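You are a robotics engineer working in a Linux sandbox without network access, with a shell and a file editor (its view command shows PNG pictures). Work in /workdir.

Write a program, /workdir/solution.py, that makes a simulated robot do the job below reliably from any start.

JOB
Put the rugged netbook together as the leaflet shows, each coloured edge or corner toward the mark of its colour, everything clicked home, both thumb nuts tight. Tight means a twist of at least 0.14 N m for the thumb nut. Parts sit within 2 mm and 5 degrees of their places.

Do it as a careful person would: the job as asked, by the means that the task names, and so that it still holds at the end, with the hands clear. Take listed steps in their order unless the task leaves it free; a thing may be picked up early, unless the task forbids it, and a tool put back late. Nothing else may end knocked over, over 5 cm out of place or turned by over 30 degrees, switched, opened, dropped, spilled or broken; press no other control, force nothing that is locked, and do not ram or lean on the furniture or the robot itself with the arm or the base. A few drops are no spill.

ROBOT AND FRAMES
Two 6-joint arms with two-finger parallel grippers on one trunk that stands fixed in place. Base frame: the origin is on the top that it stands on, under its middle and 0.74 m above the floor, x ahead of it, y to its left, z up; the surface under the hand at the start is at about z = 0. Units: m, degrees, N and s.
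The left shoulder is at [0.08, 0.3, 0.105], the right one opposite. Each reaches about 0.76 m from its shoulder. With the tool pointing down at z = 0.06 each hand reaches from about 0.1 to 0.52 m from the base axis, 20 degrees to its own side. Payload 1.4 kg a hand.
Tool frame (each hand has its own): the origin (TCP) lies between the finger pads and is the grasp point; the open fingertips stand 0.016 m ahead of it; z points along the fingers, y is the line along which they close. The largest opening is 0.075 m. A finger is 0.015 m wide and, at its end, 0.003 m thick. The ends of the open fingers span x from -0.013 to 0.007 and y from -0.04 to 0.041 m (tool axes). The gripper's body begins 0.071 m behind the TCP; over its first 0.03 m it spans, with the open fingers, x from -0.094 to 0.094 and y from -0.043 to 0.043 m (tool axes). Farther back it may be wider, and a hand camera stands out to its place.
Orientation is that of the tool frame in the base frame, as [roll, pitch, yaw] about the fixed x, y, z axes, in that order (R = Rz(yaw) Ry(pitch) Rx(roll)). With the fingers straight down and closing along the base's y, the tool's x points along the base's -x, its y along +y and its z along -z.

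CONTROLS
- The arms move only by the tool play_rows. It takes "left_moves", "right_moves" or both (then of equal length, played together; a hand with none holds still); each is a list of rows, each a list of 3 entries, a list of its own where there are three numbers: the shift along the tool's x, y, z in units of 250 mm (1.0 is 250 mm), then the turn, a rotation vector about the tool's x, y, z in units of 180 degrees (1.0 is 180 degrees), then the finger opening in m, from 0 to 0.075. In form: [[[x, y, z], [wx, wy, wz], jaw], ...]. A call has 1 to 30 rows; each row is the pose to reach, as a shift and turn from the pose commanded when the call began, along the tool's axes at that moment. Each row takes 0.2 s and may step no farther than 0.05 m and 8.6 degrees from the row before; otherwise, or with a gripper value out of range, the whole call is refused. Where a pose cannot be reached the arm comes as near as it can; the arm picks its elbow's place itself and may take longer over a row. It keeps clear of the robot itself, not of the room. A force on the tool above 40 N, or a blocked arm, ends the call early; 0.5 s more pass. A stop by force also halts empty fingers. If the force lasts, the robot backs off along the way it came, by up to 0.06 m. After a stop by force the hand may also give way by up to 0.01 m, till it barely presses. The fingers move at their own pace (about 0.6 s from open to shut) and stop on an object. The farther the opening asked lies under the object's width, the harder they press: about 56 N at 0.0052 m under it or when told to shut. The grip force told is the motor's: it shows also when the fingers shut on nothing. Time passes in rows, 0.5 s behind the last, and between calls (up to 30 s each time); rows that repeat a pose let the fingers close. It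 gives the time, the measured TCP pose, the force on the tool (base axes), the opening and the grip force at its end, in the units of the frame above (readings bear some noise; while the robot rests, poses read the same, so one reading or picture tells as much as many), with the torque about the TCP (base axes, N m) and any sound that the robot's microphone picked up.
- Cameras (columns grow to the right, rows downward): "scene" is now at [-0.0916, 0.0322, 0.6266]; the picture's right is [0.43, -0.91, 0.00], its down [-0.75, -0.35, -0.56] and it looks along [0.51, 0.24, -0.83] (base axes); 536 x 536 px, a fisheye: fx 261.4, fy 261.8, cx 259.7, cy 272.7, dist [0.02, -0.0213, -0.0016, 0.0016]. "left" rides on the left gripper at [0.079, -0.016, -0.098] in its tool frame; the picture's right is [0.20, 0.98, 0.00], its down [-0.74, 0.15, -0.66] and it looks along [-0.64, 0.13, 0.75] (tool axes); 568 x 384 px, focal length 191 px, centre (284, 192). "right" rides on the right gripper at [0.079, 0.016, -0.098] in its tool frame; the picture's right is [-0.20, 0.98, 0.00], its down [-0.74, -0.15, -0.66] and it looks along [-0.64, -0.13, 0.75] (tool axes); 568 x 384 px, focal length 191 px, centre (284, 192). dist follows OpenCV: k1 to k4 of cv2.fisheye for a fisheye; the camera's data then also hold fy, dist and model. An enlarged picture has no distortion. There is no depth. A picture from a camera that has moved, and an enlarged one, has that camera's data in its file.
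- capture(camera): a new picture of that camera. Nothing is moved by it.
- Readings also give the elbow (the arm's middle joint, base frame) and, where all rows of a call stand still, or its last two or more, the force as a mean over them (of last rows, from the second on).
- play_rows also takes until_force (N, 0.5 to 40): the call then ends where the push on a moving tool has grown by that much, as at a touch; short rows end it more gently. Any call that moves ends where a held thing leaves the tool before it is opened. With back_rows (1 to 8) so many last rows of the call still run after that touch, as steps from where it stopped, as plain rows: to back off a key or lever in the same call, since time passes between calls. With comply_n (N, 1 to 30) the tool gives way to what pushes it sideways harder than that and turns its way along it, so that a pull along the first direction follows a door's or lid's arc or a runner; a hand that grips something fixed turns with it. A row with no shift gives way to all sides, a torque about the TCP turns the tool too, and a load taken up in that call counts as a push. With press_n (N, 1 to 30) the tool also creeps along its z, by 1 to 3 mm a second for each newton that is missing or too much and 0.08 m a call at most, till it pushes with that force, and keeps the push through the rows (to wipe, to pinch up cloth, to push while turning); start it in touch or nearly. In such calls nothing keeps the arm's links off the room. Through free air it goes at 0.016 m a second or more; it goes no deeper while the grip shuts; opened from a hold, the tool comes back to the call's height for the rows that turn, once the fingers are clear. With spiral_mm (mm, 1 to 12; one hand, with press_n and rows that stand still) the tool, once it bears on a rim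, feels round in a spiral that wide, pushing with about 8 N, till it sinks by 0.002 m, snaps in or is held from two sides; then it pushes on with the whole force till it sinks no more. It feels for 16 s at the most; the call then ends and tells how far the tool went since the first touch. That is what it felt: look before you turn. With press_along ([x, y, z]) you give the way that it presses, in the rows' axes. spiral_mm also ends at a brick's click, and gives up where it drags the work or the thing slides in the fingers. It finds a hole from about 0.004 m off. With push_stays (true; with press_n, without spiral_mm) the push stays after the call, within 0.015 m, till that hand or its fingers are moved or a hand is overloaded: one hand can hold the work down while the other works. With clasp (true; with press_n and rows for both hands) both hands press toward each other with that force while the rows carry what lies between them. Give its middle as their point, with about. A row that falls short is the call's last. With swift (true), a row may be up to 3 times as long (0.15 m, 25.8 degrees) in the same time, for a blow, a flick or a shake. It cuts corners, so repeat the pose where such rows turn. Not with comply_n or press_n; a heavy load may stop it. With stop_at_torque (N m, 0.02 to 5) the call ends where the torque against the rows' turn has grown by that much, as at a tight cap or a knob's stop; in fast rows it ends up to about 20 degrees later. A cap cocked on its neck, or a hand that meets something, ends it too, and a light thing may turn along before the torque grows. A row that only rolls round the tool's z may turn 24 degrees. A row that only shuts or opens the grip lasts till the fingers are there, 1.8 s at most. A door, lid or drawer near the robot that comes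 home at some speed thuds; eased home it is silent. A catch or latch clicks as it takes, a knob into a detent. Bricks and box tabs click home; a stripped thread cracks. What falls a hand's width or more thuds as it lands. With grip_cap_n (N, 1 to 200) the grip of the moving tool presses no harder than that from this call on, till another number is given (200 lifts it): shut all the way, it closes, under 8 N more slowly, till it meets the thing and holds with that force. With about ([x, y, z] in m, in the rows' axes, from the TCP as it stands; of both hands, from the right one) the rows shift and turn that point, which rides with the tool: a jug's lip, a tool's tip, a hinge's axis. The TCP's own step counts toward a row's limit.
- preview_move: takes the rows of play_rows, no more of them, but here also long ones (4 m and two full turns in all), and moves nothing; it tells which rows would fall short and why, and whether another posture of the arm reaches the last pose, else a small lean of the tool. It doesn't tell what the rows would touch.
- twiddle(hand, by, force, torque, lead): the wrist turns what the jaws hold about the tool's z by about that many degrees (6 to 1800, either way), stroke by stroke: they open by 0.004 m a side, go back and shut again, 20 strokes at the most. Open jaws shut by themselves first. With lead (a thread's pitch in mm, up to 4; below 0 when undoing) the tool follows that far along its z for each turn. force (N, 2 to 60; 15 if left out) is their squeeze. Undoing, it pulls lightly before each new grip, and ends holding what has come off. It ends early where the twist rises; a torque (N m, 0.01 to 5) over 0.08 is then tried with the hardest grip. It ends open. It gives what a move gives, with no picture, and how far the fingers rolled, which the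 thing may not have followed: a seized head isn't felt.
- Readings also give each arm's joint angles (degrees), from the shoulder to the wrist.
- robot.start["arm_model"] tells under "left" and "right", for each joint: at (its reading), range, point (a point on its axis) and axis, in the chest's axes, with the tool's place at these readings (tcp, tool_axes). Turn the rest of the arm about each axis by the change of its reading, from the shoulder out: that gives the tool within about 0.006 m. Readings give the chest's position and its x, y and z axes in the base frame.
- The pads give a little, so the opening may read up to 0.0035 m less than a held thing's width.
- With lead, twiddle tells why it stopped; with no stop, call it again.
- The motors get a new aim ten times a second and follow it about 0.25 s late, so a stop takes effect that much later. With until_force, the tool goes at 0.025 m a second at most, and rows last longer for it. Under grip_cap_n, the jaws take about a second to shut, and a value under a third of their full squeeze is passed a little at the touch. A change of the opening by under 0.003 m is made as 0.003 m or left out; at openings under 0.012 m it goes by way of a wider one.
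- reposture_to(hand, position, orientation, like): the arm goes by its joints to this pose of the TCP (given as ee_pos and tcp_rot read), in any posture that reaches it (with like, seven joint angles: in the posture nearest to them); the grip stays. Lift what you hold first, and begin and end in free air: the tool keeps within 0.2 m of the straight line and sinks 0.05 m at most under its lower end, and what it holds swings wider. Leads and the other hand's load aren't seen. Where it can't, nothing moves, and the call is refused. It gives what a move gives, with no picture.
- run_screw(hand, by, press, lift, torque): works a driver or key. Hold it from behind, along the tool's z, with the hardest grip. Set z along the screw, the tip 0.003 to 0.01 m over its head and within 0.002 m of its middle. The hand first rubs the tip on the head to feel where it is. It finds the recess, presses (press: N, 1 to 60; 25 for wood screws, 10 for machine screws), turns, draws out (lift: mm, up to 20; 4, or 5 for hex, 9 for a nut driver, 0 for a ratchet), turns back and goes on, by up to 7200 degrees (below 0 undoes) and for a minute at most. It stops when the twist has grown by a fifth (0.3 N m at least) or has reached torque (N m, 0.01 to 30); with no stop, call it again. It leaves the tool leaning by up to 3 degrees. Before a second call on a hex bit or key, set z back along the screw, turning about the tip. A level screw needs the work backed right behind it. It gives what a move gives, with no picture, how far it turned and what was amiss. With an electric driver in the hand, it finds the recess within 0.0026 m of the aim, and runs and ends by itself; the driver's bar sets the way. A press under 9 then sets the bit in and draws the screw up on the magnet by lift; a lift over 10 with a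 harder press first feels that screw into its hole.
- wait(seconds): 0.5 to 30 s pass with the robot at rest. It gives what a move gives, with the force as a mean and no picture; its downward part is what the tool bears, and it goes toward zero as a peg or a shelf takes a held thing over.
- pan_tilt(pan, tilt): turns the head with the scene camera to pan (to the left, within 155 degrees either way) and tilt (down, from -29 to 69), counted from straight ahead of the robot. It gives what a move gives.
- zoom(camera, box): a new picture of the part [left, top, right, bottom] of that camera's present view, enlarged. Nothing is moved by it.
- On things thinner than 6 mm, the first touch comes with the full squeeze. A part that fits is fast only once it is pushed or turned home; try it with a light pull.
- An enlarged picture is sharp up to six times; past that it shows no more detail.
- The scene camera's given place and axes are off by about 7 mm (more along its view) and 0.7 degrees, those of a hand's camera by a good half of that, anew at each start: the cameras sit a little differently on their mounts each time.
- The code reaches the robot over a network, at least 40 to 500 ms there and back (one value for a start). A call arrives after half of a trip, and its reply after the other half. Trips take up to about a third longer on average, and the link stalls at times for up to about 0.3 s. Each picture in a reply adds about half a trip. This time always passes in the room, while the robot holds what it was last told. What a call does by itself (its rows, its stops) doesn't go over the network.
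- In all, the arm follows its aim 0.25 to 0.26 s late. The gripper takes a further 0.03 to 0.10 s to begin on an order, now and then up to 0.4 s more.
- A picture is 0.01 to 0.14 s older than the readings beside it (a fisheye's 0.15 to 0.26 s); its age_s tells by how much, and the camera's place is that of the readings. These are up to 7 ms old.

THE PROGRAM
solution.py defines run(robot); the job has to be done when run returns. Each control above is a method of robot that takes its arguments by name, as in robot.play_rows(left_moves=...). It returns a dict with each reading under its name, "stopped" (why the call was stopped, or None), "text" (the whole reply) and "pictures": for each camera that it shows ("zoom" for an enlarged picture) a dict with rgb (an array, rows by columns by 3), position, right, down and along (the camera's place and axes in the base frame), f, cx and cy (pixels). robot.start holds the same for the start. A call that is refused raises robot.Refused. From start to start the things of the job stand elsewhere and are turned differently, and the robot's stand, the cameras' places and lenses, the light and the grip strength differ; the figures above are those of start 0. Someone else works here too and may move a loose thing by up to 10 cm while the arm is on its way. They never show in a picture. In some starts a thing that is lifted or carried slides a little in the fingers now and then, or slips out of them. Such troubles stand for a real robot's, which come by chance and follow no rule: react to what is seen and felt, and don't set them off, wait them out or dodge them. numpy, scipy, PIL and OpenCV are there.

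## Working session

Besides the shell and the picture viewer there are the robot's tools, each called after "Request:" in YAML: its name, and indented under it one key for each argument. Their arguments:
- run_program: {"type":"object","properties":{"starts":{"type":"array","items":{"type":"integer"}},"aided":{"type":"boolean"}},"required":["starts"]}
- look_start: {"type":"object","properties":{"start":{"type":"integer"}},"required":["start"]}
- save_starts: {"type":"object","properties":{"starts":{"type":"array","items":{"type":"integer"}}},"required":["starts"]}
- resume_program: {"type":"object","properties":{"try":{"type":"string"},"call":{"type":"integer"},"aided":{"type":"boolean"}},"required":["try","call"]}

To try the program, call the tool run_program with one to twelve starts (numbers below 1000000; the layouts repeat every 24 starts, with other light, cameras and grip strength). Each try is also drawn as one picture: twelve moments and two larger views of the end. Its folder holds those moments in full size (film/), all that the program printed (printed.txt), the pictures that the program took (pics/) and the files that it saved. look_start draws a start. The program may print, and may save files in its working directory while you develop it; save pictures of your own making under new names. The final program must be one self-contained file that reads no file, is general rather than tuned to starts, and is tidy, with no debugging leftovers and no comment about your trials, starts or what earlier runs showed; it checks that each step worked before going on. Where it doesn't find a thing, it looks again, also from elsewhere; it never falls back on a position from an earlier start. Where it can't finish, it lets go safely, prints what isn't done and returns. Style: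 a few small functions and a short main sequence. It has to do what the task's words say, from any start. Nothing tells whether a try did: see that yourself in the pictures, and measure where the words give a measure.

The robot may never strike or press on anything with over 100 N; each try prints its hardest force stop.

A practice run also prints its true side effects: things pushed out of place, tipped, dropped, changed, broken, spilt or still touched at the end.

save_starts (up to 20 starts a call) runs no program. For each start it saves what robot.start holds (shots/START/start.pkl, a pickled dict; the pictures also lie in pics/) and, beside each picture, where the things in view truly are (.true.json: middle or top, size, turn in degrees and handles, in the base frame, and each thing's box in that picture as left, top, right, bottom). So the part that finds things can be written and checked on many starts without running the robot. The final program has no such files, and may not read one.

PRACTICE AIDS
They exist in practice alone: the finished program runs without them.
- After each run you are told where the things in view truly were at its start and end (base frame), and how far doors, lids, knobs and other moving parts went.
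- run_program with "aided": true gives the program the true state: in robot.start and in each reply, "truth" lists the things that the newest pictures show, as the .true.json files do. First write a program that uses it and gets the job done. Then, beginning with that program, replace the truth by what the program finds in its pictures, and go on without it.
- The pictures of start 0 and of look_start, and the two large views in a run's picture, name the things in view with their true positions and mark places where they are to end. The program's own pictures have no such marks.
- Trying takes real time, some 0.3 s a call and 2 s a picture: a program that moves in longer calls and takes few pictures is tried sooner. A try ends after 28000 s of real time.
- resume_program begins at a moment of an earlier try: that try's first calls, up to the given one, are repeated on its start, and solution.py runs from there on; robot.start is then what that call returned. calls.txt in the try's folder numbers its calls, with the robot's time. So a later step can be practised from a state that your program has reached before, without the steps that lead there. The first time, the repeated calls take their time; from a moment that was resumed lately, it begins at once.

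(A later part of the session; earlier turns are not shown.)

```bash
cd /workdir/dev && cat vis.py
```

```text
from collections import namedtuple
from functools import lru_cache
from itertools import accumulate, product

import cv2
import numpy as np
from scipy.spatial.transform import Rotation

MM = 0.001
UP = np.array([0.0, 0.0, 1.0])


# ---------------------------------------------------------------- poses (4 x 4 matrices)

def turn(vector):
    return cv2.Rodrigues(np.asarray(vector, float))[0]


def turn_of(matrix):
    return Rotation.from_matrix(matrix[:3, :3]).as_rotvec()


def pose(place=(0, 0, 0), rotation=np.eye(3)):
    result = np.eye(4)
    result[:3, :3], result[:3, 3] = rotation, place
    return result


def flat(x=0.0, y=0.0, z=0.0, yaw=0.0):
    return pose((x, y, z), turn(UP * np.radians(yaw)))


def inv(p):
    return pose(-p[:3, :3].T @ p[:3, 3], p[:3, :3].T)


def apply(p, points):
    return np.asarray(points) @ p[:3, :3].T + p[:3, 3]


def nudge(p, step):
    """The pose moved by a shift and a turn along its own axes."""
    return p @ pose(step[:3], turn(step[3:]))


def between(a, b):
    """The step that nudges pose a to pose b."""
    d = inv(a) @ b
    return np.r_[d[:3, 3], turn_of(d)]


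def yaw_of(p):
    return np.degrees(np.arctan2(p[1, 0], p[0, 0]))


def unit(v):
    return v / (np.linalg.norm(v, axis=-1, keepdims=True) + 1e-12)


def spread(mm, degrees):
    """Standard deviations of a pose along and about its own axes."""
    return np.r_[np.broadcast_to(mm, 3) * MM, np.radians(np.broadcast_to(degrees, 3))]


# ---------------------------------------------------------------- shapes made of convex blocks (given in mm)

def block(lower, upper, low, high, colour, traced=True):
    """A convex block between two level polygons. The edges of traced blocks are looked for in pictures."""
    rings = [np.c_[np.array(ring, float), np.full(len(ring), z)] * MM for ring, z in ((lower, low), (upper, high))]
    return *rings, np.array(colour, float), traced


def prism(corners, low, high, colour, traced=True):
    return block(corners, corners, low, high, colour, traced)


def oblong(x0, x1, y0, y1):
    return np.array([[x0, y0], [x1, y0], [x1, y1], [x0, y1]])


def slab(x0, x1, y0, y1, low, high, colour, traced=True):
    return prism(oblong(x0, x1, y0, y1), low, high, colour, traced)


def box(x, y, width, depth, low, high, colour, traced=True):
    return slab(x - width / 2, x + width / 2, y - depth / 2, y + depth / 2, low, high, colour, traced)


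def disc(x, y, width, low, high, colour, traced=True, depth=None):
    angles = np.arange(20) * np.pi / 10
    radii = np.array([width, depth or width]) / 2 * 1.008
    return prism(np.c_[np.cos(angles), np.sin(angles)] * radii + [x, y], low, high, colour, traced)


class Shape:
    """Convex blocks, kept as bounding planes and as points along their edges."""

    def __init__(self, blocks, spacing=1.5 * MM):
        self.blocks = blocks
        planes, colours, edges, self.first = [], [], [], []
        for lower, upper, colour, traced in blocks:
            low, high = lower[0, 2], upper[0, 2]
            along_lower, along_upper = np.roll(lower, -1, 0) - lower, np.roll(upper, -1, 0) - upper
            out = unit(np.cross(along_lower, upper - lower))
            self.first.append(len(planes))
            planes += [[0, 0, 1, high], [0, 0, -1, -low], *np.c_[out, (out * lower).sum(1)]]
            colours += [colour] + [0.6 * colour] * (len(lower) + 1)
            for i in range(len(lower) if traced else 0):
                lines = [(upper[i], along_upper[i], UP, out[i], 0)]
                if high - low > 0.6 * MM:
                    lines += [(lower[i], along_lower[i], -UP, out[i], 0),
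                              (lower[i], upper[i] - lower[i], out[i - 1], out[i], len(lower) > 8)]
                for origin, run, one, other, smooth in lines:
                    count = max(1, int(np.linalg.norm(run) / spacing))
                    points = origin + np.arange(1, count + 1)[:, None] / (count + 1) * run
                    edges.append(np.c_[points, np.tile([*unit(run), *one, *other, smooth], (count, 1))])
        self.planes, self.colours = np.array(planes, np.float32), np.array(colours)
        self.owner = np.searchsorted(self.first, np.arange(len(planes)), 'right') - 1
        self.edges = np.concatenate([np.zeros((0, 13)), *edges])
        self.corners = np.concatenate([ring for b in blocks for ring in b[:2]])

    def cast(self, eye, rays):
        """How far each ray runs to the shape, and the colour that it meets."""
        facing = rays.astype(np.float32) @ self.planes[:, :3].T
        facing[facing == 0] = 1e-9
        reach = (self.planes[:, 3] - self.planes[:, :3] @ eye.astype(np.float32)) / facing
        entries = np.where(facing < 0, reach, -np.inf)
        enter = np.maximum.reduceat(entries, self.first, axis=1)
        leave = np.minimum.reduceat(np.where(facing > 0, reach, np.inf), self.first, axis=1)
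        enter[(enter > leave) | (enter < 0)] = np.inf
        nearest = enter.argmin(1)
        face = np.where(self.owner == nearest[:, None], entries, -np.inf).argmax(1)
        return enter.min(1), self.colours[face]

    def gaps(self, points):
        """About how far each point lies from the shape; below zero inside it."""
        beyond = points.astype(np.float32) @ self.planes[:, :3].T - self.planes[:, 3]
        return np.maximum.reduceat(beyond, self.first, axis=1).min(1)


# ---------------------------------------------------------------- fitting a shape to pictures

class View:
    """One picture without distortion. Points are given in the camera's frame."""

    def __init__(self, picture):
        self.f, self.centre = picture['f'], np.array([picture['cx'], picture['cy']]) - 0.5
        self.rgb = cv2.GaussianBlur(picture['rgb'].astype(np.float32), (0, 0), 0.6)
        self.size = np.array(self.rgb.shape[1::-1])
        axes = np.array([picture['right'], picture['down'], picture['along']]).T
        self.told = pose(picture['position'], Rotation.from_matrix(axes).as_matrix())

    def pixels(self, points):
        return self.f * points[..., :2] / np.maximum(points[..., 2:], 1e-3) + self.centre

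    def rays(self, pixels):
        return np.c_[(pixels - self.centre) / self.f, np.ones(len(pixels))]

    def holds(self, pixels, margin=2):
        return ((pixels > margin) & (pixels < self.size - 1 - margin)).all(-1)

    def colours(self, pixels):
        grid = pixels.reshape(len(pixels), -1, 2).astype(np.float32)
        found = cv2.remap(self.rgb, grid, None, cv2.INTER_LINEAR, borderMode=cv2.BORDER_REPLICATE)
        return found.reshape(*pixels.shape[:-1], 3)


def trace(scene, rays, backdrop):
    """Depth and colour along camera rays; scene lists (shape, pose in the camera's frame)."""
    depth, colour = np.full(len(rays), np.inf), np.tile(np.array(backdrop, float), (len(rays), 1))
    for shape, place in scene:
        reach, met = shape.cast(inv(place)[:3, 3], rays @ place[:3, :3])
        nearer = reach < depth
        depth[nearer], colour[nearer] = reach[nearer], met[nearer]
    return depth, colour


def expected_edges(view, shape, place, others, backdrop, most=700):
    """The edge points that the view should show: their indices, normals and changes of colour."""
    edges = shape.edges
    sight = inv(place)[:3, 3] - edges[:, :3]
    one, other = (sight * edges[:, 6:9]).sum(1) > 0, (sight * edges[:, 9:12]).sum(1) > 0
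    points = apply(place, edges[:, :3])
    pixels = view.pixels(points)
    index = np.flatnonzero(np.where(edges[:, 12] > 0, one != other, one | other) & view.holds(pixels, 4))
    index = np.random.default_rng(0).permutation(index)[:3 * most]
    points, pixels = points[index], pixels[index]
    ahead = view.pixels(points + 1e-4 * edges[index, 3:6] @ place[:3, :3].T)
    normals = unit(ahead - pixels)[:, ::-1] * [1, -1]
    rays = view.rays(np.r_[pixels, pixels + 1.2 * normals, pixels - 1.2 * normals])
    depth, colour = trace([(shape, place), *others], rays, backdrop)
    depth, colour = depth.reshape(3, -1), colour.reshape(3, -1, 3)
    change = colour[1] - colour[2]
    known = ~np.isnan(change[:, 0])
    shown = (depth[0] > points[:, 2] - 0.4 * MM) & (depth[1:].min(0) > points[:, 2] - 6 * MM)
    keep = np.flatnonzero(shown & (~known | (np.linalg.norm(change, axis=1) > 14)))[:most]
    return index[keep], normals[keep], change[keep]


def edge_strength(view, pixels, normals, change, reach):
    """How well the picture shows each expected edge, at half-pixel steps along its normal."""
    steps = np.arange(-2 * reach - 2, 2 * reach + 3) / 2
    line = pixels[:, None] + steps[:, None] * normals[:, None]
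    side = (normals[:, ::-1] * [1.2, -1.2])[:, None]
    profile = view.colours(line - side) + view.colours(line) + view.colours(line + side)
    slope = (profile[:, 4:] - profile[:, :-4]) / 3
    size = np.linalg.norm(slope, axis=2)
    agree = np.maximum((slope * unit(np.nan_to_num(change))[:, None]).sum(2), 0)
    return steps[2:-2], np.where(np.isnan(change[:, :1]), size, agree ** 2 / (size + 1e-6))


def edge_candidates(view, pixels, normals, change, reach, count=3):
    """Offsets along the normals of the clearest edges, and a weight for each."""
    steps, strength = edge_strength(view, pixels, normals, change, reach)
    before, here, after = strength[:, :-2], strength[:, 1:-1], strength[:, 2:]
    peaks = np.where((here >= before) & (here > after) & (here > 4), here, 0)
    offsets = steps[1:-1] + 0.25 * (before - after) / np.minimum(before - 2 * here + after, -1e-6)
    best = np.argsort(-peaks, 1)[:, :count]
    peaks, offsets = np.take_along_axis(peaks, best, 1), np.take_along_axis(offsets, best, 1)
    weights = peaks / (peaks + 15) * peaks / (peaks[:, :1] + 1e-6)
    return np.where(peaks > 0, offsets, 0), weights


def edge_slopes(view, place, points, normals):
    """How each edge point moves along its normal, in pixels, when the pose is nudged."""
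    seen = apply(place, points)
    slope = np.c_[normals, -(normals * seen[:, :2]).sum(1) / seen[:, 2]] * view.f / seen[:, 2:]
    slope = slope @ place[:3, :3]
    return np.c_[slope, np.cross(points, slope)]


def fit(views, shape, guess, doubt, others=(), backdrop=(np.nan,) * 3, reaches=(4, 2, 1), start=None):
    """Fits the shape's pose in the camera's frame to its edges in the views.

    doubt gives the standard deviations of the guess, reaches how far to look in each round (mm).
    Returns the pose, the share of the expected edges that were found and the pose's covariance.
    """
    place, prior = guess if start is None else start, np.diag(doubt ** -2.0)
    share, information = 0.0, prior
    for reach in reaches:
        found = []
        for view in views:
            index, normals, change = expected_edges(view, shape, place, others, backdrop)
            if len(index) < 5:
                continue
            points = shape.edges[index, :3]
            seen = apply(place, points)
            span = max(2, int(round(reach * MM * view.f / np.median(seen[:, 2]))))
            offsets, weights = edge_candidates(view, view.pixels(seen), normals, change, span)
            found.append((edge_slopes(view, place, points, normals), offsets, weights, np.full(len(index), span)))
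        if not found:
            return place, 0.0, np.diag(doubt ** 2)
        slopes, offsets, weights, spans = map(np.concatenate, zip(*found))
        step, back = np.zeros(6), between(place, guess)
        for width in np.geomspace(0.6, 0.15, 8):
            misses = offsets - (slopes @ step)[:, None]
            scale = np.maximum(width * spans, 0.8)[:, None]
            belief = weights / (1 + (misses / scale) ** 2) ** 2
            pick = belief.argmax(1)[:, None]
            weight = np.take_along_axis(belief, pick, 1)[:, 0] / (4 * scale[:, 0] ** 2)
            information = prior + (slopes.T * weight) @ slopes
            target = np.take_along_axis(offsets, pick, 1)[:, 0]
            step = np.linalg.solve(information, prior @ back + slopes.T @ (weight * target))
        place = nudge(place, step)
        share = np.mean(((np.abs(misses) < 1.3) & (weights > 0.1)).any(1))
    return place, share, np.linalg.inv(information)


# ---------------------------------------------------------------- searching for a shape on the bench

BLUE, PINK = (68, 95, 122), (160, 115, 121)


def tones(rgb):
    """Two measures of hue and one of brightness, all zero for the blue bench mat."""
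    red, green, blue = np.moveaxis(np.log((np.asarray(rgb, np.float32) + 8) / (np.array(BLUE, np.float32) + 8)), -1, 0)
    return np.stack([red - green, blue - green, 0.1 * (red + 2 * green + blue)], -1)


def near_hue(found, colour, width):
    return np.linalg.norm((found - tones(colour))[..., :2], axis=-1) < width


def balanced(rgb, valid):
    """The tones without the camera's colour cast, going by the blue mat or else by the pink one."""
    found = tones(rgb)
    blue, pink = valid & near_hue(found, BLUE, 0.16), valid & near_hue(found, PINK, 0.13)
    if blue.sum() > 0.3 * pink.sum():
        return found - np.median(found[blue], 0)
    return found - np.median(found[pink], 0) + tones(PINK) if pink.any() else found


def plane_grid(place, half, step, height):
    """A grid of points at the given height over a pose; rows run along its y, columns along its x."""
    count = np.ceil(np.broadcast_to(half, 2) / step).astype(int)
    x, y = np.meshgrid(np.arange(-count[0], count[0] + 1) * step, np.arange(-count[1], count[1] + 1) * step)
    return apply(place, np.stack([x, y, np.full(x.shape, height)], -1))


def rectify(view, grid, others):
    """How the view differs at the grid's points from the mat there, and which of the points it shows."""
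    pixels, sparse = view.pixels(grid), grid[::3, ::3]
    clear = np.isinf(trace(others, sparse.reshape(-1, 3), BLUE)[0]).reshape(sparse.shape[:2]).astype(np.uint8)
    valid = view.holds(pixels) & (grid[..., 2] > 0.01) & (cv2.resize(clear, grid.shape[1::-1]) > 0)
    found = balanced(view.colours(pixels), valid)
    found *= 1 - np.exp(-(np.linalg.norm((found - tones(PINK))[..., :2], axis=-1, keepdims=True) / 0.14) ** 4)
    return found * valid[..., None], valid


def likeness(found, valid, shape, place, grid, margin):
    """For each shift over the rectified picture: how much it looks like the shape does from the camera."""
    depth, colour = trace([(shape, place)], grid.reshape(-1, 3), BLUE)
    body = np.isfinite(depth).reshape(grid.shape[:2]).astype(np.uint8)
    mask = cv2.dilate(body, cv2.getStructuringElement(cv2.MORPH_ELLIPSE, (2 * margin + 1,) * 2)).astype(np.float32)
    wanted = cv2.GaussianBlur(tones(colour).reshape(grid.shape), (0, 0), 0.7) * mask[..., None]
    power = (wanted ** 2).sum(2)
    seen = cv2.matchTemplate(valid.astype(np.float32), power, cv2.TM_CCORR)
    energy = cv2.matchTemplate((found ** 2).sum(2), mask, cv2.TM_CCORR)
    agreement = cv2.matchTemplate(found, wanted, cv2.TM_CCORR)
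    return 2 * agreement / (energy + seen + 0.4 * (power.sum() - seen) + 1e-6)


def search(view, shape, guess, radius, yaws, others=()):
    """The likeliest of the shape's poses that lie level with the guess and within radius of it: (likeness, pose)."""
    extent = np.linalg.norm(shape.corners[:, :2], axis=1).max()
    step, top = max(extent / 36, 0.5 * MM, radius / 100, guess[2, 3] / view.f), shape.corners[:, 2].max()
    margin, shifts = int(round(3 * MM / step)) + 1, int(radius / step)
    grid = plane_grid(guess, extent + top + margin * step, step, top)
    found, valid = rectify(view, plane_grid(guess, (len(grid) // 2 + shifts - 0.1) * step, step, top), others)
    scores = np.array([likeness(found, valid, shape, guess @ flat(yaw=yaw), grid, margin) for yaw in yaws])
    k, row, column = np.unravel_index(scores.argmax(), scores.shape)
    return scores.max(), guess @ flat((column - shifts) * step, (row - shifts) * step, 0, yaws[k])
```

```bash
cd /workdir/dev && cat shapes.py devlog.py
```

```text
from vis import *


# ---------------------------------------------------------------- the netbook and its parts
# The netbook's frame lies on the middle of the mainboard, with y toward the battery bay. Each part's frame lies
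# under its middle (the heat sink's under its plate), turned as the part sits in the netbook.

BOARD, GREEN, DARK, BLACK, GREY = (25, 85, 45), (40, 90, 55), (40, 40, 42), (15, 15, 15), (76, 77, 81)
WHITE, CREAM, STEEL, COPPER, TAN = (190, 190, 188), (160, 157, 145), (130, 130, 130), (150, 85, 40), (160, 135, 85)
YELLOW, ORANGE, RED, NAVY, PURPLE = (175, 145, 35), (195, 95, 25), (160, 30, 35), (35, 62, 115), (62, 40, 95)
RIM, FLOOR = 14.8, -20.6
BOARD_HEIGHT = 23.5 * MM
STUDS = [(36, 68.5), (36, -68.5)]
PEGS = [(-137, -66.5), (-137, 117.4), (137, -66.5), (137, 117.4)]


def holes(places, width, top, colour=BLACK):
    return [disc(x, y, width, top, top + 0.05, colour) for x, y in places]


def brackets(x, y, width, depth, leg):
    """The four corner brackets round a seat."""
    corners = [(x + i * (width / 2 + 3), y + j * (depth / 2 + 3), i, j) for i, j in product((1, -1), repeat=2)]
    return [slab(*sorted([u, u - i * a]), *sorted([v, v - j * b]), 0, 4.7, DARK, False)
            for u, v, i, j in corners for a, b in ((leg + 2.5, 2.5), (2.5, leg + 2.5))]


def pins(x, y, dx, dy, top):
    return [box(x + k * dx, y + k * dy, 2.6, 2.6, 0, top, STEEL, False) for k in (1, -1)]


NETBOOK = Shape([
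    slab(-127, 127, -80, 80, FLOOR, 0, BOARD, False), slab(-103.5, 103.5, 83.25, 132.65, FLOOR, -3, GREY),
    slab(-149.4, -122.2, -82.4, 132.65, FLOOR, RIM, GREY), slab(122.2, 149.4, -82.4, 132.65, FLOOR, RIM, GREY),
    slab(-122.2, 122.2, -82.4, -77.65, FLOOR, RIM, GREY), slab(-122.2, 122.2, 77.6, 83.25, FLOOR, RIM, GREY),
    slab(-122.2, -103.5, 83.25, 132.65, FLOOR, RIM, GREY), slab(103.5, 122.2, 83.25, 132.65, FLOOR, RIM, GREY),
    slab(126, 146.15, -4.6, 55.65, RIM, RIM + 0.15, WHITE), slab(46.85, 79.05, 78.55, 83.75, RIM, RIM + 0.3, ORANGE),
    box(-16.05, 45.5, 32.9, 32.9, 0, 2, TAN), prism([[-45.15, 63.3], [-33.75, 74.65], [-45.15, 74.65]], 0, 0.2, WHITE),
    box(80, 50.55, 34.15, 5, 0, 0.55, ORANGE), box(105.55, 65.5, 6, 10, 0, 0.55, RED), disc(33, 38.5, 16, 0, 2.45, DARK),
    box(-4.05, 11.7, 56, 4, 0, 2, YELLOW), box(-4.05, -1.45, 60, 22.2, 0, 1.95, DARK),
    box(-4.05, -32.35, 56, 4, 0, 2, YELLOW), box(-4.05, -45.5, 60, 22.2, 0, 1.95, DARK),
    box(-80.1, -13.95, 20, 4, 0, 2, YELLOW), box(-80.1, -26.5, 23.9, 21.1, 0, 1.95, DARK),
    *[box(x, y, side, side, 0, 0.9, DARK)
      for x, y, side in [(-95, 65.5, 9.9), (60, 61.5, 8.9), (-50.1, -22.5, 7.9), (42, -14.5, 11.9)]],
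    *[disc(x, y, 12, 0, 15, GREY) for x, y in STUDS], *[disc(x, y, 5, 15, 25, (160,) * 3) for x, y in STUDS],
    *[disc(x, y, 6.85, RIM, 18.4, (55,) * 3) for x, y in PEGS],
    *brackets(-16.05, 45.5, 35, 35, 4.1), *brackets(-4.05, -1.5, 67.6, 30, 5), *brackets(-4.05, -45.5, 67.6, 30, 5),
    *brackets(-80.1, -26.5, 30, 26.8, 4), *brackets(80, 9.5, 54, 78.5, 9.8), *brackets(92, 65.5, 14, 16, 2.5),
    *[box(33 + i * 8.7, 38.5 + j * 8.7, 5, 5, 0, 6.2, DARK, False) for i, j in product((1, -1), repeat=2)],
    *pins(-77.9, 19.5, 21, 21, 7), *pins(-16.05, 45.5, 24, 14, 14.4), *pins(-78, -55.5, 24, 0, 8),
    *pins(78, -55.5, 24, 0, 8)], 2 * MM)

HULL = Shape([slab(-151, 151, -84, 134, FLOOR, RIM + 1, GREY, False)])

SHAPES = {
    'fan': Shape([box(0, 0, 50, 50, 0, 10.7, DARK), disc(0, 0, 18.2, 10.7, 11, STEEL),
                  *holes([(21, 21), (-21, -21)], 4.2, 10.7)], MM),
    'processor': Shape([box(0, 0, 35, 35, 0, 1.8, GREEN), box(0, 0, 24, 24, 1.8, 3, STEEL),
                        prism([[-17.1, 7.3], [-7.3, 17.1], [-17.1, 17.1]], 1.8, 1.95, WHITE)], MM),
    'heat sink': Shape([box(0, 0, 60.4, 40.2, 0, 3, COPPER), *holes([(24, 14), (-24, -14)], 3.8, 3),
                        slab(-5, 15, -3.8, 3.8, 3, 6, COPPER, False), slab(-102.7, -24, 8.3, 15.85, 3, 6, COPPER),
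                        slab(-102.7, -95.2, -3.5, 8.3, 3, 6, COPPER), slab(-102.8, -89.9, -50, -3.5, -2.3, 8, COPPER)]),
    'clip': Shape([box(0, 0, 65.8, 10.8, 0, 2.5, BLUE, False), box(0, 0, 65.8, 10.8, 2.5, 2.6, STEEL),
                   *holes([(27.8, 0), (-27.8, 0)], 3.9, 2.6, BLUE)], MM),
    'coin cell': Shape([disc(0, 0, 20, 0, 3.1, BLUE, False), disc(0, 0, 20, 3.1, 3.2, STEEL)], MM),
    'wireless card': Shape([box(0, 0, 30, 26.9, 0, 1.3, PURPLE), slab(-13.1, 13.1, 9.1, 13.4, 1.3, 1.45, YELLOW),
                            box(0, -2, 24, 18, 1.3, 3.2, STEEL), box(0, -2, 20.1, 13.1, 3.2, 3.3, WHITE)], MM),
    'memory': Shape([box(0, 0, 67.8, 29.9, 0, 1.4, NAVY), slab(-31.3, 31.3, 11.05, 14.85, 1.4, 1.55, YELLOW),
                     *[box(x, -1.7, 11.1, 14.1, 1.4, 2.8, DARK) for x in (-22.2, -8.05, 8.05, 22.2)],
                     box(-15.1, -1.7, 24.3, 10.3, 2.8, 2.9, WHITE)], MM),
    'speaker': Shape([box(0, 0, 56, 15.8, 0, 12, DARK), disc(0, 0, 29, 12, 12.2, STEEL, depth=11.2),
                      *holes([(24, 0), (-24, 0)], 4.1, 12)], MM),
    'inlet': Shape([box(0, 0, 13.8, 16, 0, 12, CREAM), slab(2.75, 6.85, -7.3, 7.3, 12, 12.1, RED)], 0.7 * MM),
    'disk': Shape([box(0, 0, 54, 78.3, 0, 8.4, BLUE, False), box(0, 0, 54, 78.3, 8.4, 8.5, STEEL),
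                   slab(-22.1, 22.1, -28.4, 11.8, 8.5, 8.6, WHITE), slab(-20, 20, 36.15, 39, 8.5, 8.8, ORANGE)]),
    'cover': Shape([box(0, 0, 250, 164.2, 0, 2, GREY), box(0, 0, 129, 13, 2, 12, GREY, False),
                    slab(-78.4, -22, -58.2, -31.9, 2, 2.1, WHITE), *holes(STUDS, 6.5, 2, BLUE),
                    *[box(-80.2, 29 + 5 * k, 40, 2.2, 2, 2.1, DARK, abs(k) == 3) for k in range(-3, 4)]], 2 * MM),
    'nut': Shape([disc(0, 0, 19.9, 0, 9, BLUE, False), disc(0, 0, 19.9, 9, 9.1, STEEL),
                  *holes([(0, 0)], 5.65, 9.1, (40, 55, 70))], MM),
    'battery': Shape([box(0, 0, 206, 47.4, 0, 20, DARK), slab(-81, -20.7, -12.8, -4.9, 20, 20.1, WHITE),
                      slab(47.5, 80.9, -24, -21.2, 1, 20.3, ORANGE)], 2 * MM),
    'foot': Shape([disc(0, 0, 18, 0, 11.5, ORANGE), disc(0, 0, 15, 11.5, 13, ORANGE, False)], MM),
}

# What else stands about: the leaflet from the middle of its lower edge, the pink mat from its middle with its two
# spare foam blocks, and the robot's own mast and arm bases.
LEAFLET = Shape([block(oblong(-5, 200, -213, 213), oblong(128, 150, -213, 213), 0, 270, WHITE, False)])
PINK_MAT = Shape([box(0, 0, 212, 238, 0, 2, PINK, False)])
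FOAM = Shape([box(68, -38, 22, 43, 0, 12, PINK, False), box(38.5, 58.5, 29, 8, 0, 12, PINK, False)])
STANDS = Shape([box(-5, 0, 76, 76, 0, 700, DARK, False), *[disc(60, y, 100, 0, 170, DARK, False) for y in (300, -300)],
                *[box(60, y, 76, 205, 0, 2, DARK, False) for y in (300, -300)]])


@lru_cache(200)
def fingers(width):
    """Both fingers in the hand's frame at this opening (m)."""
    levels = [(0, 6, -0.15, 2.93), (26.3, 29.3, 0.75, 7.54), (66, 64.2, 3.34, 24.3)]
    blocks = []
    for side in (1, -1):
        rings = [oblong(-6, back, *sorted(side * (width / MM / 2 + np.array(faces)))) for _, back, *faces in levels]
        blocks += [block(rings[k], rings[k + 1], levels[k][0], levels[k + 1][0], (60, 60, 60)) for k in (0, 1)]
    return Shape(blocks, MM)
import numpy as np, os, cv2
np.set_printoptions(precision=2,suppress=True,linewidth=250)
S=dict(f=None,t=0.,n=0,on=False)
def log(tag,*a):
    if not S['on']: return
    if S['f'] is None: S['f']=open('log.txt','w')
    if tag=='reply':
        r=a[0]; S['t']=r.get('t',S['t'])
        open('texts.txt','a').write(r.get('text','')+'\n\n')
        odd={k:v for k,v in r.items() if not k.startswith(('left_','right_','chest','head')) and k not in('t','text','pictures','truth','arm_model','stops so far') and 'joints allow' not in k and v}
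        if odd: print('%.1f'%S['t'],'REPLY',odd,file=S['f'],flush=True)
        return
    print('%.1f'%S['t'],tag,*[('%.2f'%x if isinstance(x,(float,np.floating)) else x) for x in a],file=S['f'],flush=True)
def show(tag,view,scene):
    if not S['on']: return
    from tools import draw
    S['n']+=1; os.makedirs('ov',exist_ok=True)
    cv2.imwrite('ov/%03d_%s.jpg'%(S['n'],tag.replace(' ','_')),draw(view,scene,s=1,others=getattr(view,'blind',()),rot=hasattr(view,'blind') and bool(view.blind)),[cv2.IMWRITE_JPEG_QUALITY,88])
    log('pic',S['n'],tag)
U=[1e3,1e3,1e3,57.3,57.3,57.3]
```

```bash
cd /workdir/dev && cat arm.py plan.py
```

```text
from shapes import *
from devlog import log, show, U


# ---------------------------------------------------------------- the arms
# An arm's six angles: heading, upper arm, forearm and wrist pitch, wrist lean, roll. The hand's frame lies between
# the ends of the fingertips, with z up along the fingers, y along their closing line and the camera toward -x.

AXES = np.array([[0, 0, 1], [0, 1, 0], [0, 1, 0], [0, 1, 0], [1, 0, 0], [0, 0, 1]], float)
HAND_IN_TOOL = pose((1 * MM, 0, 16 * MM), np.diag([-1.0, 1, -1]))
STIFFNESS = np.array([80, 80, 80, 10, 10, 10])
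PLAY = np.radians([0.32, 1.05, 0.9, 0.72, 0.86, 0.72])
WIDE, CRUISE = 0.075, 0.065
PARKED = np.radians([0, -58, 68, -100, 0, 0])
FOLD = np.radians(130)

# Balls round the gripper, the camera, its stalk and its line of sight: x, y, z in the hand's frame and radius.
GRIPPER = MM * np.array([[44, 0, 115, 62], [20, 30, 85, 30], [20, -30, 85, 30], [45, 0, 170, 45], [-79, 0, 114, 36],
                         [-45, 0, 160, 25], [-26, 0, 38, 3], [-52, 0, 76, 3]])


class Mishap(Exception):
    """A step didn't work."""


def ball_gap(balls, obstacles):
    """The least gap between the balls and the obstacles, which are (shape, pose) pairs."""
    return min((shape.gaps(apply(inv(place), balls[:, :3])) - balls[:, 3]).min() for shape, place in obstacles)


class Chain:
    """The geometry of one arm."""

    def __init__(self, start, side):
        model, used = start['arm_model'][side], [0, 1, 3, 4, 5, 6]
        points, axes = np.array(model['point'])[used] + start['chest position'], np.array(model['axis'])[used]
        hand = pose(np.add(model['tcp'], start['chest position']), np.array(model['tool_axes']).T) @ HAND_IN_TOOL
        wrist = points[5] + axes[5] * (axes[5] @ (points[4] - points[5]))
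        lengths = np.linalg.norm(np.diff([*points[1:4], wrist], axis=0), axis=1)
        self.links = np.array([[*points[0, :2], points[1, 2]], [np.linalg.norm((points[1] - points[0])[:2]), 0, 0],
                               UP * lengths[0], UP * lengths[1], -UP * lengths[2], 0 * UP, -apply(inv(hand), wrist)])
        self.rest = self.angles(hand)
        signs = np.sign((self.jacobian(self.rest)[3:].T * axes).sum(1))
        ranges = np.array(model['range'])[used] - np.array(model['at'])[used, None]
        self.limits = np.sort(self.rest[:, None] + signs[:, None] * np.radians(ranges)).T

    def frames(self, angles):
        steps = [pose(link, turn(axis * angle)) for link, axis, angle in zip(self.links, AXES, angles)]
        return np.array(list(accumulate([*steps, pose(self.links[6])], np.matmul)))

    def hand(self, angles):
        return self.frames(angles)[-1]

    def jacobian(self, angles):
        frames = self.frames(angles)
        axes = (frames[:6, :3, :3] @ AXES[:, :, None])[:, :, 0]
        return np.c_[np.cross(axes, frames[6, :3, 3] - frames[:6, :3, 3]), axes].T

    def angles(self, hand):
        """The angles for one hand pose or an array of them; NaN where the arm is too short."""
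        x, y, z = np.moveaxis(hand[..., :3, 3] - hand[..., :3, :3] @ self.links[6] - self.links[0], -1, 0)
        heading = np.arctan2(y, x)
        cos, sin = np.cos(heading)[..., None], np.sin(heading)[..., None]
        ahead, aside = cos * hand[..., 0, :3] + sin * hand[..., 1, :3], cos * hand[..., 1, :3] - sin * hand[..., 0, :3]
        pitch = np.arctan2(ahead[..., 2], hand[..., 2, 2])
        upper, fore, drop = self.links[2:5, 2]
        out, high = np.hypot(x, y) - self.links[1, 0] - drop * np.sin(pitch), z - drop * np.cos(pitch)
        bend = (out ** 2 + high ** 2 - upper ** 2 - fore ** 2) / (2 * upper * fore)
        elbow = np.arccos(np.where(np.abs(bend) < 1, bend, np.nan))
        shoulder = np.arctan2(out, high) - np.arctan2(fore * np.sin(elbow), upper + fore * np.cos(elbow))
        return np.stack([heading, shoulder, elbow, pitch - shoulder - elbow, -np.arcsin(np.clip(aside[..., 2], -1, 1)),
                         np.arctan2(aside[..., 0], aside[..., 1])], -1)

    def room(self, angles):
        """How many degrees the angles keep from their limits and from folding the hand onto the upper arm."""
        spare = np.minimum(np.minimum(angles - self.limits[0], self.limits[1] - angles).min(-1), FOLD - angles[..., 2])
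        return np.degrees(np.nan_to_num(spare, nan=-1))


class Arm:
    """One arm with its camera. Poses are the hand's true ones; angles are those that the motors read."""

    def __init__(self, robot, side, furniture):
        self.robot, self.side, self.chain, self.furniture = robot, side, Chain(robot.start, side), furniture
        self.offsets, self.gains, self.drift = np.zeros(6), np.ones(6), np.eye(4)
        self.play, self.sag = PLAY.copy(), np.zeros(6)
        self.jaw, self.held, self.grasp, self.clicked = WIDE, None, None, False
        self.base = flat(*self.chain.links[0, :2])
        self.inward = -np.sign(self.base[1, 3])
        self.ready = self.solve(self.base @ flat(0, 0, 0.1, 10 * self.inward) @ flat(0.28))
        self.read(robot.start)
        self.command = self.angles
        self.mount = self.told_mount = inv(self.hand()) @ View(robot.start['pictures'][side]).told

    def read(self, reply):
        self.reply, self.width = reply, reply[self.side + '_width']
        log('reply', reply)
        self.clicked |= 'snap' in str(reply.get('heard'))
        rotation = Rotation.from_euler('xyz', reply[self.side + '_tcp_rot'], degrees=True).as_matrix()
        self.angles = self.chain.angles(pose(reply[self.side + '_ee_pos'], rotation) @ HAND_IN_TOOL)

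    def bent(self, angles):
        return self.chain.rest + self.offsets + self.gains * (angles - self.chain.rest)

    def hand(self, angles=None):
        return self.drift @ self.chain.hand(self.bent(self.angles if angles is None else angles))

    def solve(self, hand):
        return self.chain.rest + (self.chain.angles(inv(self.drift) @ hand) - self.chain.rest - self.offsets) / self.gains

    def balls(self, angles, loaded=True):
        """Balls that enclose the forearm, the wrist and the gripper, and points on the fingers' ends and the load."""
        *_, elbow, wrist, lean, _, hand = self.drift @ self.chain.frames(self.bent(angles))
        links = np.r_[np.linspace(elbow[:3, 3], wrist[:3, 3], 5), [lean[:3, 3]]]
        points = [[0, self.jaw / 2, 0], [0, -self.jaw / 2, 0]]
        if self.held and loaded:
            points = np.r_[points, apply(inv(self.grasp), self.held.shape.edges[::10, :3])]
        return np.r_[np.c_[links, np.full(6, 0.05)], np.c_[apply(hand, GRIPPER[:, :3]), GRIPPER[:, 3]],
                     np.c_[apply(hand, points), np.zeros(len(points))]]

    def send(self, commands, rests=2, **options):
        """Plays the commanded angles as rows."""
        steps = [self.command]
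        for command in commands:
            command = np.clip(command, *(self.chain.limits + [[0.01], [-0.01]]))
            gap = between(self.chain.hand(steps[-1]), self.chain.hand(command))
            count = int(max(np.linalg.norm(gap[:3]) / 0.042, np.linalg.norm(gap[3:]) / 0.13)) + 1
            steps += list(np.linspace(steps[-1], command, count + 1)[1:])
        steps = steps[1:] + steps[-1:] * rests
        for first in range(0, len(steps), 30):
            origin = self.chain.hand(self.command) @ inv(HAND_IN_TOOL)
            moves = [between(origin, self.chain.hand(step) @ inv(HAND_IN_TOOL)) for step in steps[first:first + 30]]
            rows = [[(move[:3] / 0.25).tolist(), (move[3:] / np.pi).tolist(), float(self.jaw)] for move in moves]
            self.read(self.robot.play_rows(**{self.side + '_moves': rows}, **options))
            self.command = steps[first:first + 30][-1]
            trouble = self.reply['stopped'] or next((key for key in self.reply if 'out of reach' in key), None)
            if trouble:
                self.resume()
                raise Mishap(f'the {self.side} arm was stopped: {trouble}')

    def resume(self):
        """Rises a little to a known command, after a call that the robot ended by itself."""
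        self.command = self.reach(flat(z=0.01) @ self.hand())
        tool = self.chain.hand(self.command) @ inv(HAND_IN_TOOL)
        turned = Rotation.from_matrix(tool[:3, :3]).as_euler('xyz', degrees=True)
        self.read(self.robot.reposture_to(hand=self.side, position=tool[:3, 3].tolist(), orientation=turned.tolist()))

    def follow(self, path, rests=3, free=True):
        """Leads the joints through these angles, each commanded ahead by its friction; in free air it learns that."""
        at, commands, way = self.angles, [], np.zeros(6)
        for angles in path:
            moving = np.abs(angles - at) > np.radians(0.1)
            turned = np.where(moving, np.sign(angles - at), way)
            if (turned != way).any() and len(path) > 1:
                commands.append(at + self.sag + turned * self.play * 0.8)
            at, way = np.where(moving, angles, at), turned
            commands.append(at + self.sag + way * self.play)
        before, easing = self.angles, free and rests >= 3
        self.send(commands + commands[-1:] * (rests - easing) + [at + self.sag] * easing, 0)
        log('move', self.side, int(easing), *[np.degrees(v).round(2).tolist() for v in (at, at - before, at - self.angles, way / 57.3, self.play, self.sag)])
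        if easing:
            miss = np.clip(at - self.angles, -0.012, 0.012) * (np.abs(at - before) > 0.004)
            self.play = np.clip(self.play + 0.12 * way * miss, PLAY / 3, 2 * PLAY)
            self.sag = np.clip(self.sag + 0.15 * miss, -0.02, 0.02)

    def reach(self, hand):
        """The angles for this pose or, where a joint can't follow, for its place with the least lean in or out."""
        across = np.cross(unit((hand[:3, 3] - self.base[:3, 3]) * [1, 1, 0]), UP)
        leans = sorted(range(-20, 70), key=abs)
        angles = self.solve(np.array([pose(hand[:3, 3], turn(across * np.radians(lean)) @ hand[:3, :3]) for lean in leans]))
        room = self.chain.room(angles * [1, 1, 1, 1, 1, 0])
        return angles[np.argmax(room > min(2, room.max() - 0.1))]

    def polar(self, angles):
        """The hand's bearing from the arm's base, its distance and height, its turn from that bearing and its lean."""
        hand = inv(self.base) @ self.hand(angles)
        x, y, z = hand[:3, 3]
        yaw, pitch, roll = Rotation.from_matrix(hand[:3, :3]).as_euler('ZYX')
        twist = angles[5] + (yaw - np.arctan2(y, x) - angles[5] + np.pi) % (2 * np.pi) - np.pi
        return np.array([np.arctan2(y, x), np.hypot(x, y), z, twist, pitch, roll])

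    def passing(self, polar):
        """The angles for a pose on the way, raised so far that the hand and its load clear all that lies about."""
        bearing, distance, height, twist, pitch, roll = polar
        hand = self.base @ flat(yaw=np.degrees(bearing)) @ pose(
            (distance, 0, height), Rotation.from_euler('ZYX', [twist, pitch, roll]).as_matrix())
        for _ in range(2):
            balls = self.balls(self.reach(hand))
            hand[2, 3] += max(CRUISE - (balls[:, 2] - 0.7 * balls[:, 3]).min(), 0)
        return self.reach(hand)

    def route(self, first, last):
        """A way between two postures that rises, swings over and comes down; and its gap to the furniture."""
        ends, best = [self.polar(first), self.polar(last)], (-np.inf, None)
        for farthest, extra in ((0.42, 0), (0.33, 0), (0.36, 0.05), (0.27, 0.03)):
            stops = ends[:]
            if best[1] or np.abs((ends[1] - ends[0]) * [1, 3, 0, 0.5, 0.5, 0.5]).max() > 0.2:
                inner = np.sort(self.inward * np.array([0.05, 1.15]))
                stops[1:1] = [np.r_[np.clip(bearing, *inner), np.clip(distance, 0.27, farthest), CRUISE + extra, rest]
                              for bearing, distance, _, *rest in ends]
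            way = [self.passing(polar) for a, b in zip(stops, stops[1:]) for polar in np.linspace(
                a, b, int(np.abs((b - a) * [1.4, 4, 0, 1, 1, 1]).max() / 0.12) + 2)[1:]]
            way = [self.passing(ends[0]), *way]
            gap = ball_gap(np.concatenate([self.balls(angles) for angles in way]), self.furniture)
            if gap > best[0] + 2 * MM:
                best = gap, [*self.straight(first, way[0]), *way[1:], *self.straight(way[-1], last)]
            if gap > 0.01:
                break
        return best

    def straight(self, first, last, step=0.018):
        """Angles along the straight line between two postures."""
        here, way = self.hand(first), between(self.hand(first), self.hand(last))
        count = int(np.linalg.norm(way[:3]) / step) + 1
        return [self.reach(nudge(here, way * k / count)) for k in range(1, count)] + [last]

    def travel(self, angles):
        if self.hand()[2, 3] > 0.25:
            self.follow([self.ready], rests=0)
        gap, way = self.route(self.angles, angles)
        log('route', gap * 1e3, len(way))
        self.follow(way)

    def park(self):
        """Folds the arm upward, out of the other arm's way and the scene camera's sight."""
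        if self.hand()[2, 3] < 0.25:
            self.travel(self.ready)
            self.follow([PARKED], rests=0)

    def move(self, hand, rests=3, free=True):
        """Moves slowly along a straight line to this pose."""
        self.follow(self.straight(self.angles, self.reach(hand), 0.006), rests, free)

    def rise(self, height, rests=1):
        self.move(flat(z=height) @ self.hand(), rests, free=False)

    def swung(self, angles, height):
        """The angles with the shoulder alone turned so far that the hand is at this height."""
        angles = angles.copy()
        for _ in range(3):
            angles[1] += (height - self.hand(angles)[2, 3]) / self.chain.jacobian(angles)[2, 1]
        return angles

    def lower(self, height):
        """Brings the hand to this height by the shoulder alone, which leaves the other joints held by their friction."""
        count = int(abs(height - self.hand()[2, 3]) / 0.005) + 1
        self.follow(np.linspace(self.angles, self.swung(self.angles, height), count + 1)[1:], free=False)

    def press(self, *forces):
        """Loads the joints so that the resting hand presses straight down, with each force in turn till a click."""
        resting, last = self.angles + self.sag, 0
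        loads = [resting + self.play * [0, 1, 0, 0, 0, 0] - self.chain.jacobian(self.angles)[2] * force / STIFFNESS
                 for force in range(max(forces) + 1)]
        for force in forces:
            self.send([*loads[last:force:5], loads[force]], rests=2)
            log('pressed', force, self.reply.get(self.side + '_mean force'), self.clicked)
            last = force
            if self.clicked:
                break
        self.send([*loads[last::-12], loads[0]], rests=1)

    def grip(self, opening, **options):
        """Moves the fingers, with the strain taken off the joints."""
        self.jaw = min(opening, WIDE)
        self.send([self.angles + self.sag], **options)

    def look(self, points=None, margin=0.0):
        """A picture by the hand's camera, enlarged till it just holds the points with a margin round them."""
        lens = self.robot.start['pictures'][self.side]
        centre = half = middle = np.array([lens['cx'], lens['cy']])
        if points is not None:
            seen = apply(inv(self.hand() @ self.mount), points)
            corners = np.concatenate([(seen[:, :2] + k * margin) / np.maximum(seen[:, 2:], 0.02) for k in (1, -1)])
            corners = np.clip(centre + lens['f'] * corners, 0, 2 * centre)
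            half = centre * np.clip((np.ptp(corners, axis=0) / (2 * centre)).max(), 0.2, 1)
            middle = np.clip((corners.min(0) + corners.max(0)) / 2, half, 2 * centre - half)
        if half[0] < 0.95 * centre[0]:
            reply = self.robot.zoom(camera=self.side, box=[*(middle - half).tolist(), *(middle + half).tolist()])
        else:
            reply = self.robot.capture(camera=self.side)
        view = View(*reply['pictures'].values())
        self.angles = self.chain.angles(view.told @ inv(self.told_mount))
        view.place, view.blind = self.hand() @ self.mount, [(fingers(self.width), inv(self.mount))]
        return view
from arm import *


# ---------------------------------------------------------------- what goes where, and how it can be held

Kind = namedtuple('Kind', 'turns lever perch proud clicks grips')
Seat = namedtuple('Seat', 'kind place entry')
Hold = namedtuple('Hold', 'strain arm hand grasp width')

# For each kind of part: how many turns leave it looking the same; how far out its guides lie, how high it is laid out
# and how far above its seat the hand lets it go (mm); whether it clicks home; and its grips as x and height of the
# fingertips, the turn of the closing line from the part's y, and the width between the fingers.
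KINDS = {
    'fan': Kind(2, 30, 0, 0, False, [(0, 2.5, 0, 50), (0, 2.5, 90, 50)]),
    'processor': Kind(1, 18, 12, 0, False, [(0, -1, 0, 35), (0, -1, 90, 35)]),
    'heat sink': Kind(1, 28, 3, 0, False, [(-4, -0.5, 0, 40.2)]),
    'clip': Kind(2, 28, 12, 0, True, [(0, -1, 90, 65.8), (0, -0.7, 0, 10.8)]),
    'coin cell': Kind(24, 0, 12, 2, True, [(0, 0, 0, 20)]),
    'wireless card': Kind(1, 15, 12, 0, True, [(0, -1.2, 0, 26.9), (0, -1.2, 90, 30)]),
    'memory': Kind(1, 34, 12, 0, True, [(0, -1.2, 0, 29.9), (0, -1.2, 90, 67.8)]),
    'speaker': Kind(2, 24, 0, 0, False, [(0, 3.5, 0, 15.8), (0, 3.5, 90, 56)]),
    'inlet': Kind(1, 8, 0, 0, True, [(0, 6.2, 90, 13.8)]),
    'disk': Kind(1, 39, 0, 0, False, [(0, 2, 90, 54)]),
    'cover': Kind(1, 70, 0, 0, False, [(0, 4, 0, 13)]),
    'nut': Kind(24, 0, 0, 4, False, [(0, 2.5, 0, 19.6)]),
    'battery': Kind(1, 60, 0, 7, True, [(0, 13.5, 0, 47.4)]),
    'foot': Kind(24, 0, 0, 0, True, [(0, 3.5, 0, 18)]),
    'fingertips': Kind(24, 0, 0, 0, False, [(0, 0, 0, 0)]),
}

# The leaflet's order: the kind, its place in the netbook (mm and degrees) and the height at which its guides begin.
SEATS = [Seat(kind, flat(x * MM, y * MM, z * MM, yaw), entry * MM) for kind, x, y, z, yaw, entry in [
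    ('fan', -77.9, 19.5, 0, 0, 7), ('processor', -16.05, 45.5, 2, 0, 4.7), ('heat sink', -16.05, 45.5, 5, 0, 14.4),
    ('clip', -16.05, 45.5, 11, 30.26, 14.4), ('coin cell', 33, 38.5, 2.45, 0, 6.2),
    ('wireless card', -80.1, -26.5, 2, 0, 4.7), ('memory', -4.05, -1.5, 2, 0, 4.7), ('memory', -4.05, -45.5, 2, 0, 4.7),
    ('speaker', -78, -55.5, 0, 0, 8), ('speaker', 78, -55.5, 0, 0, 8), ('inlet', 92, 65.5, 0, 0, 4.7),
    ('disk', 80, 9.5, 0, 0, 4.7), ('cover', 0, 0, 15, 0, 25), *[('nut', x, y, 17, 0, 25) for x, y in STUDS],
    ('battery', 0, 108, -3, 0, 14.8), *[('foot', x, y, RIM, 0, 18.4) for x, y in PEGS]]]


@lru_cache(None)
def grasps(kind):
    """Hand poses in the part's frame with width and lean: each grip from both sides, leaning about the closing line."""
    return [(flat(x * MM, 0, z * MM, yaw + side) @ pose(rotation=turn([0, np.radians(lean), 0]))
             @ flat(-np.clip(lean / 25, -1, 1) * 5 * MM), width * MM, lean)
            for (x, z, yaw, width), side, lean in product(KINDS[kind].grips, (0, 180), range(-45, 46, 5))]


def finger_gap(hand, opening, things):
    """The least gap between the fingers and the things, which are (shape, pose) pairs."""
    own, gaps = fingers(round(min(opening, WIDE), 3)), [0.01]
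    points = np.r_[own.edges[own.edges[:, 2] < 0.03][::2, :3], own.corners]
    for shape, place in things:
        relative = inv(place) @ hand
        if np.linalg.norm(relative[:2, 3]) < 0.08 + np.linalg.norm(shape.corners, axis=1).max():
            gaps += [shape.gaps(apply(relative, points)).min(), own.gaps(apply(inv(relative), shape.corners)).min()]
    return min(gaps)


def widest(hand, width, things):
    """An opening of the fingers that shares the free space between the part and the things round it."""
    gap = finger_gap(hand, width + 3 * MM, things)
    return next((width + spare for spare in np.array([18, 13, 9, 6]) * MM
                 if finger_gap(hand, width + spare, things) > min(spare / 4, gap - 0.1 * MM)), width + 4 * MM)


def holds(arms, kind, place, things, spare, lift=0.0, among=None, near=None):
    """The easiest way for each arm and grasp to hold a part at this place, with the jaws opened by spare."""
    found, turns = {}, KINDS[kind].turns
    places = np.array([place @ flat(yaw=360 * k / turns) for k in range(turns)])
    for arm, (number, (grasp, width, lean)) in product(arms, enumerate(grasps(kind))):
        if among is not None and (arm.side, number) not in among:
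            continue
        hands = places @ grasp
        angles = arm.solve(hands)
        room = np.minimum(arm.chain.room(angles), arm.chain.room(arm.solve(flat(z=0.02) @ hands)) + 2)
        strains = 6 / np.maximum(room, 1) + (lean / 15) ** 2 + np.maximum(0.8 - angles[:, 2], 0) * 4
        if near:
            strains += np.abs(angles - arm.angles).max(1) if arm is near else 2
        for k in sorted(np.flatnonzero(room > 3), key=strains.__getitem__):
            balls = arm.balls(angles[k], loaded=False)[:-2]
            space = min(ball_gap(balls, arm.furniture), (balls[:, 2] - balls[:, 3]).min())
            gap = finger_gap(flat(z=lift) @ hands[k], width + spare, things) if space > 0 else 0
            if gap > 0.2 * MM and ball_gap(balls[balls[:, 3] > 0.01], things) > -5 * MM:
                crowding = 8 * MM / (gap + 2 * MM) + 0.01 / (space + 0.004)
                found[arm.side, number] = Hold(strains[k] + crowding, arm, hands[k], grasp, width)
                break
    return found


def reachable(hold):
    """Whether there is a clear way to the hold."""
    arm = hold.arm
    return arm.route(arm.ready, arm.solve(hold.hand))[0] > -2 * MM


def easiest(starts, ends):
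    """The easiest pair of holds that share arm and grasp, with their strain first; or None."""
    pairs = sorted([(starts[key].strain + ends[key].strain, starts[key], ends[key]) for key in starts if key in ends],
                   key=lambda pair: pair[0])
    return next((pair for pair in pairs[:12] if reachable(pair[1])), None)
```

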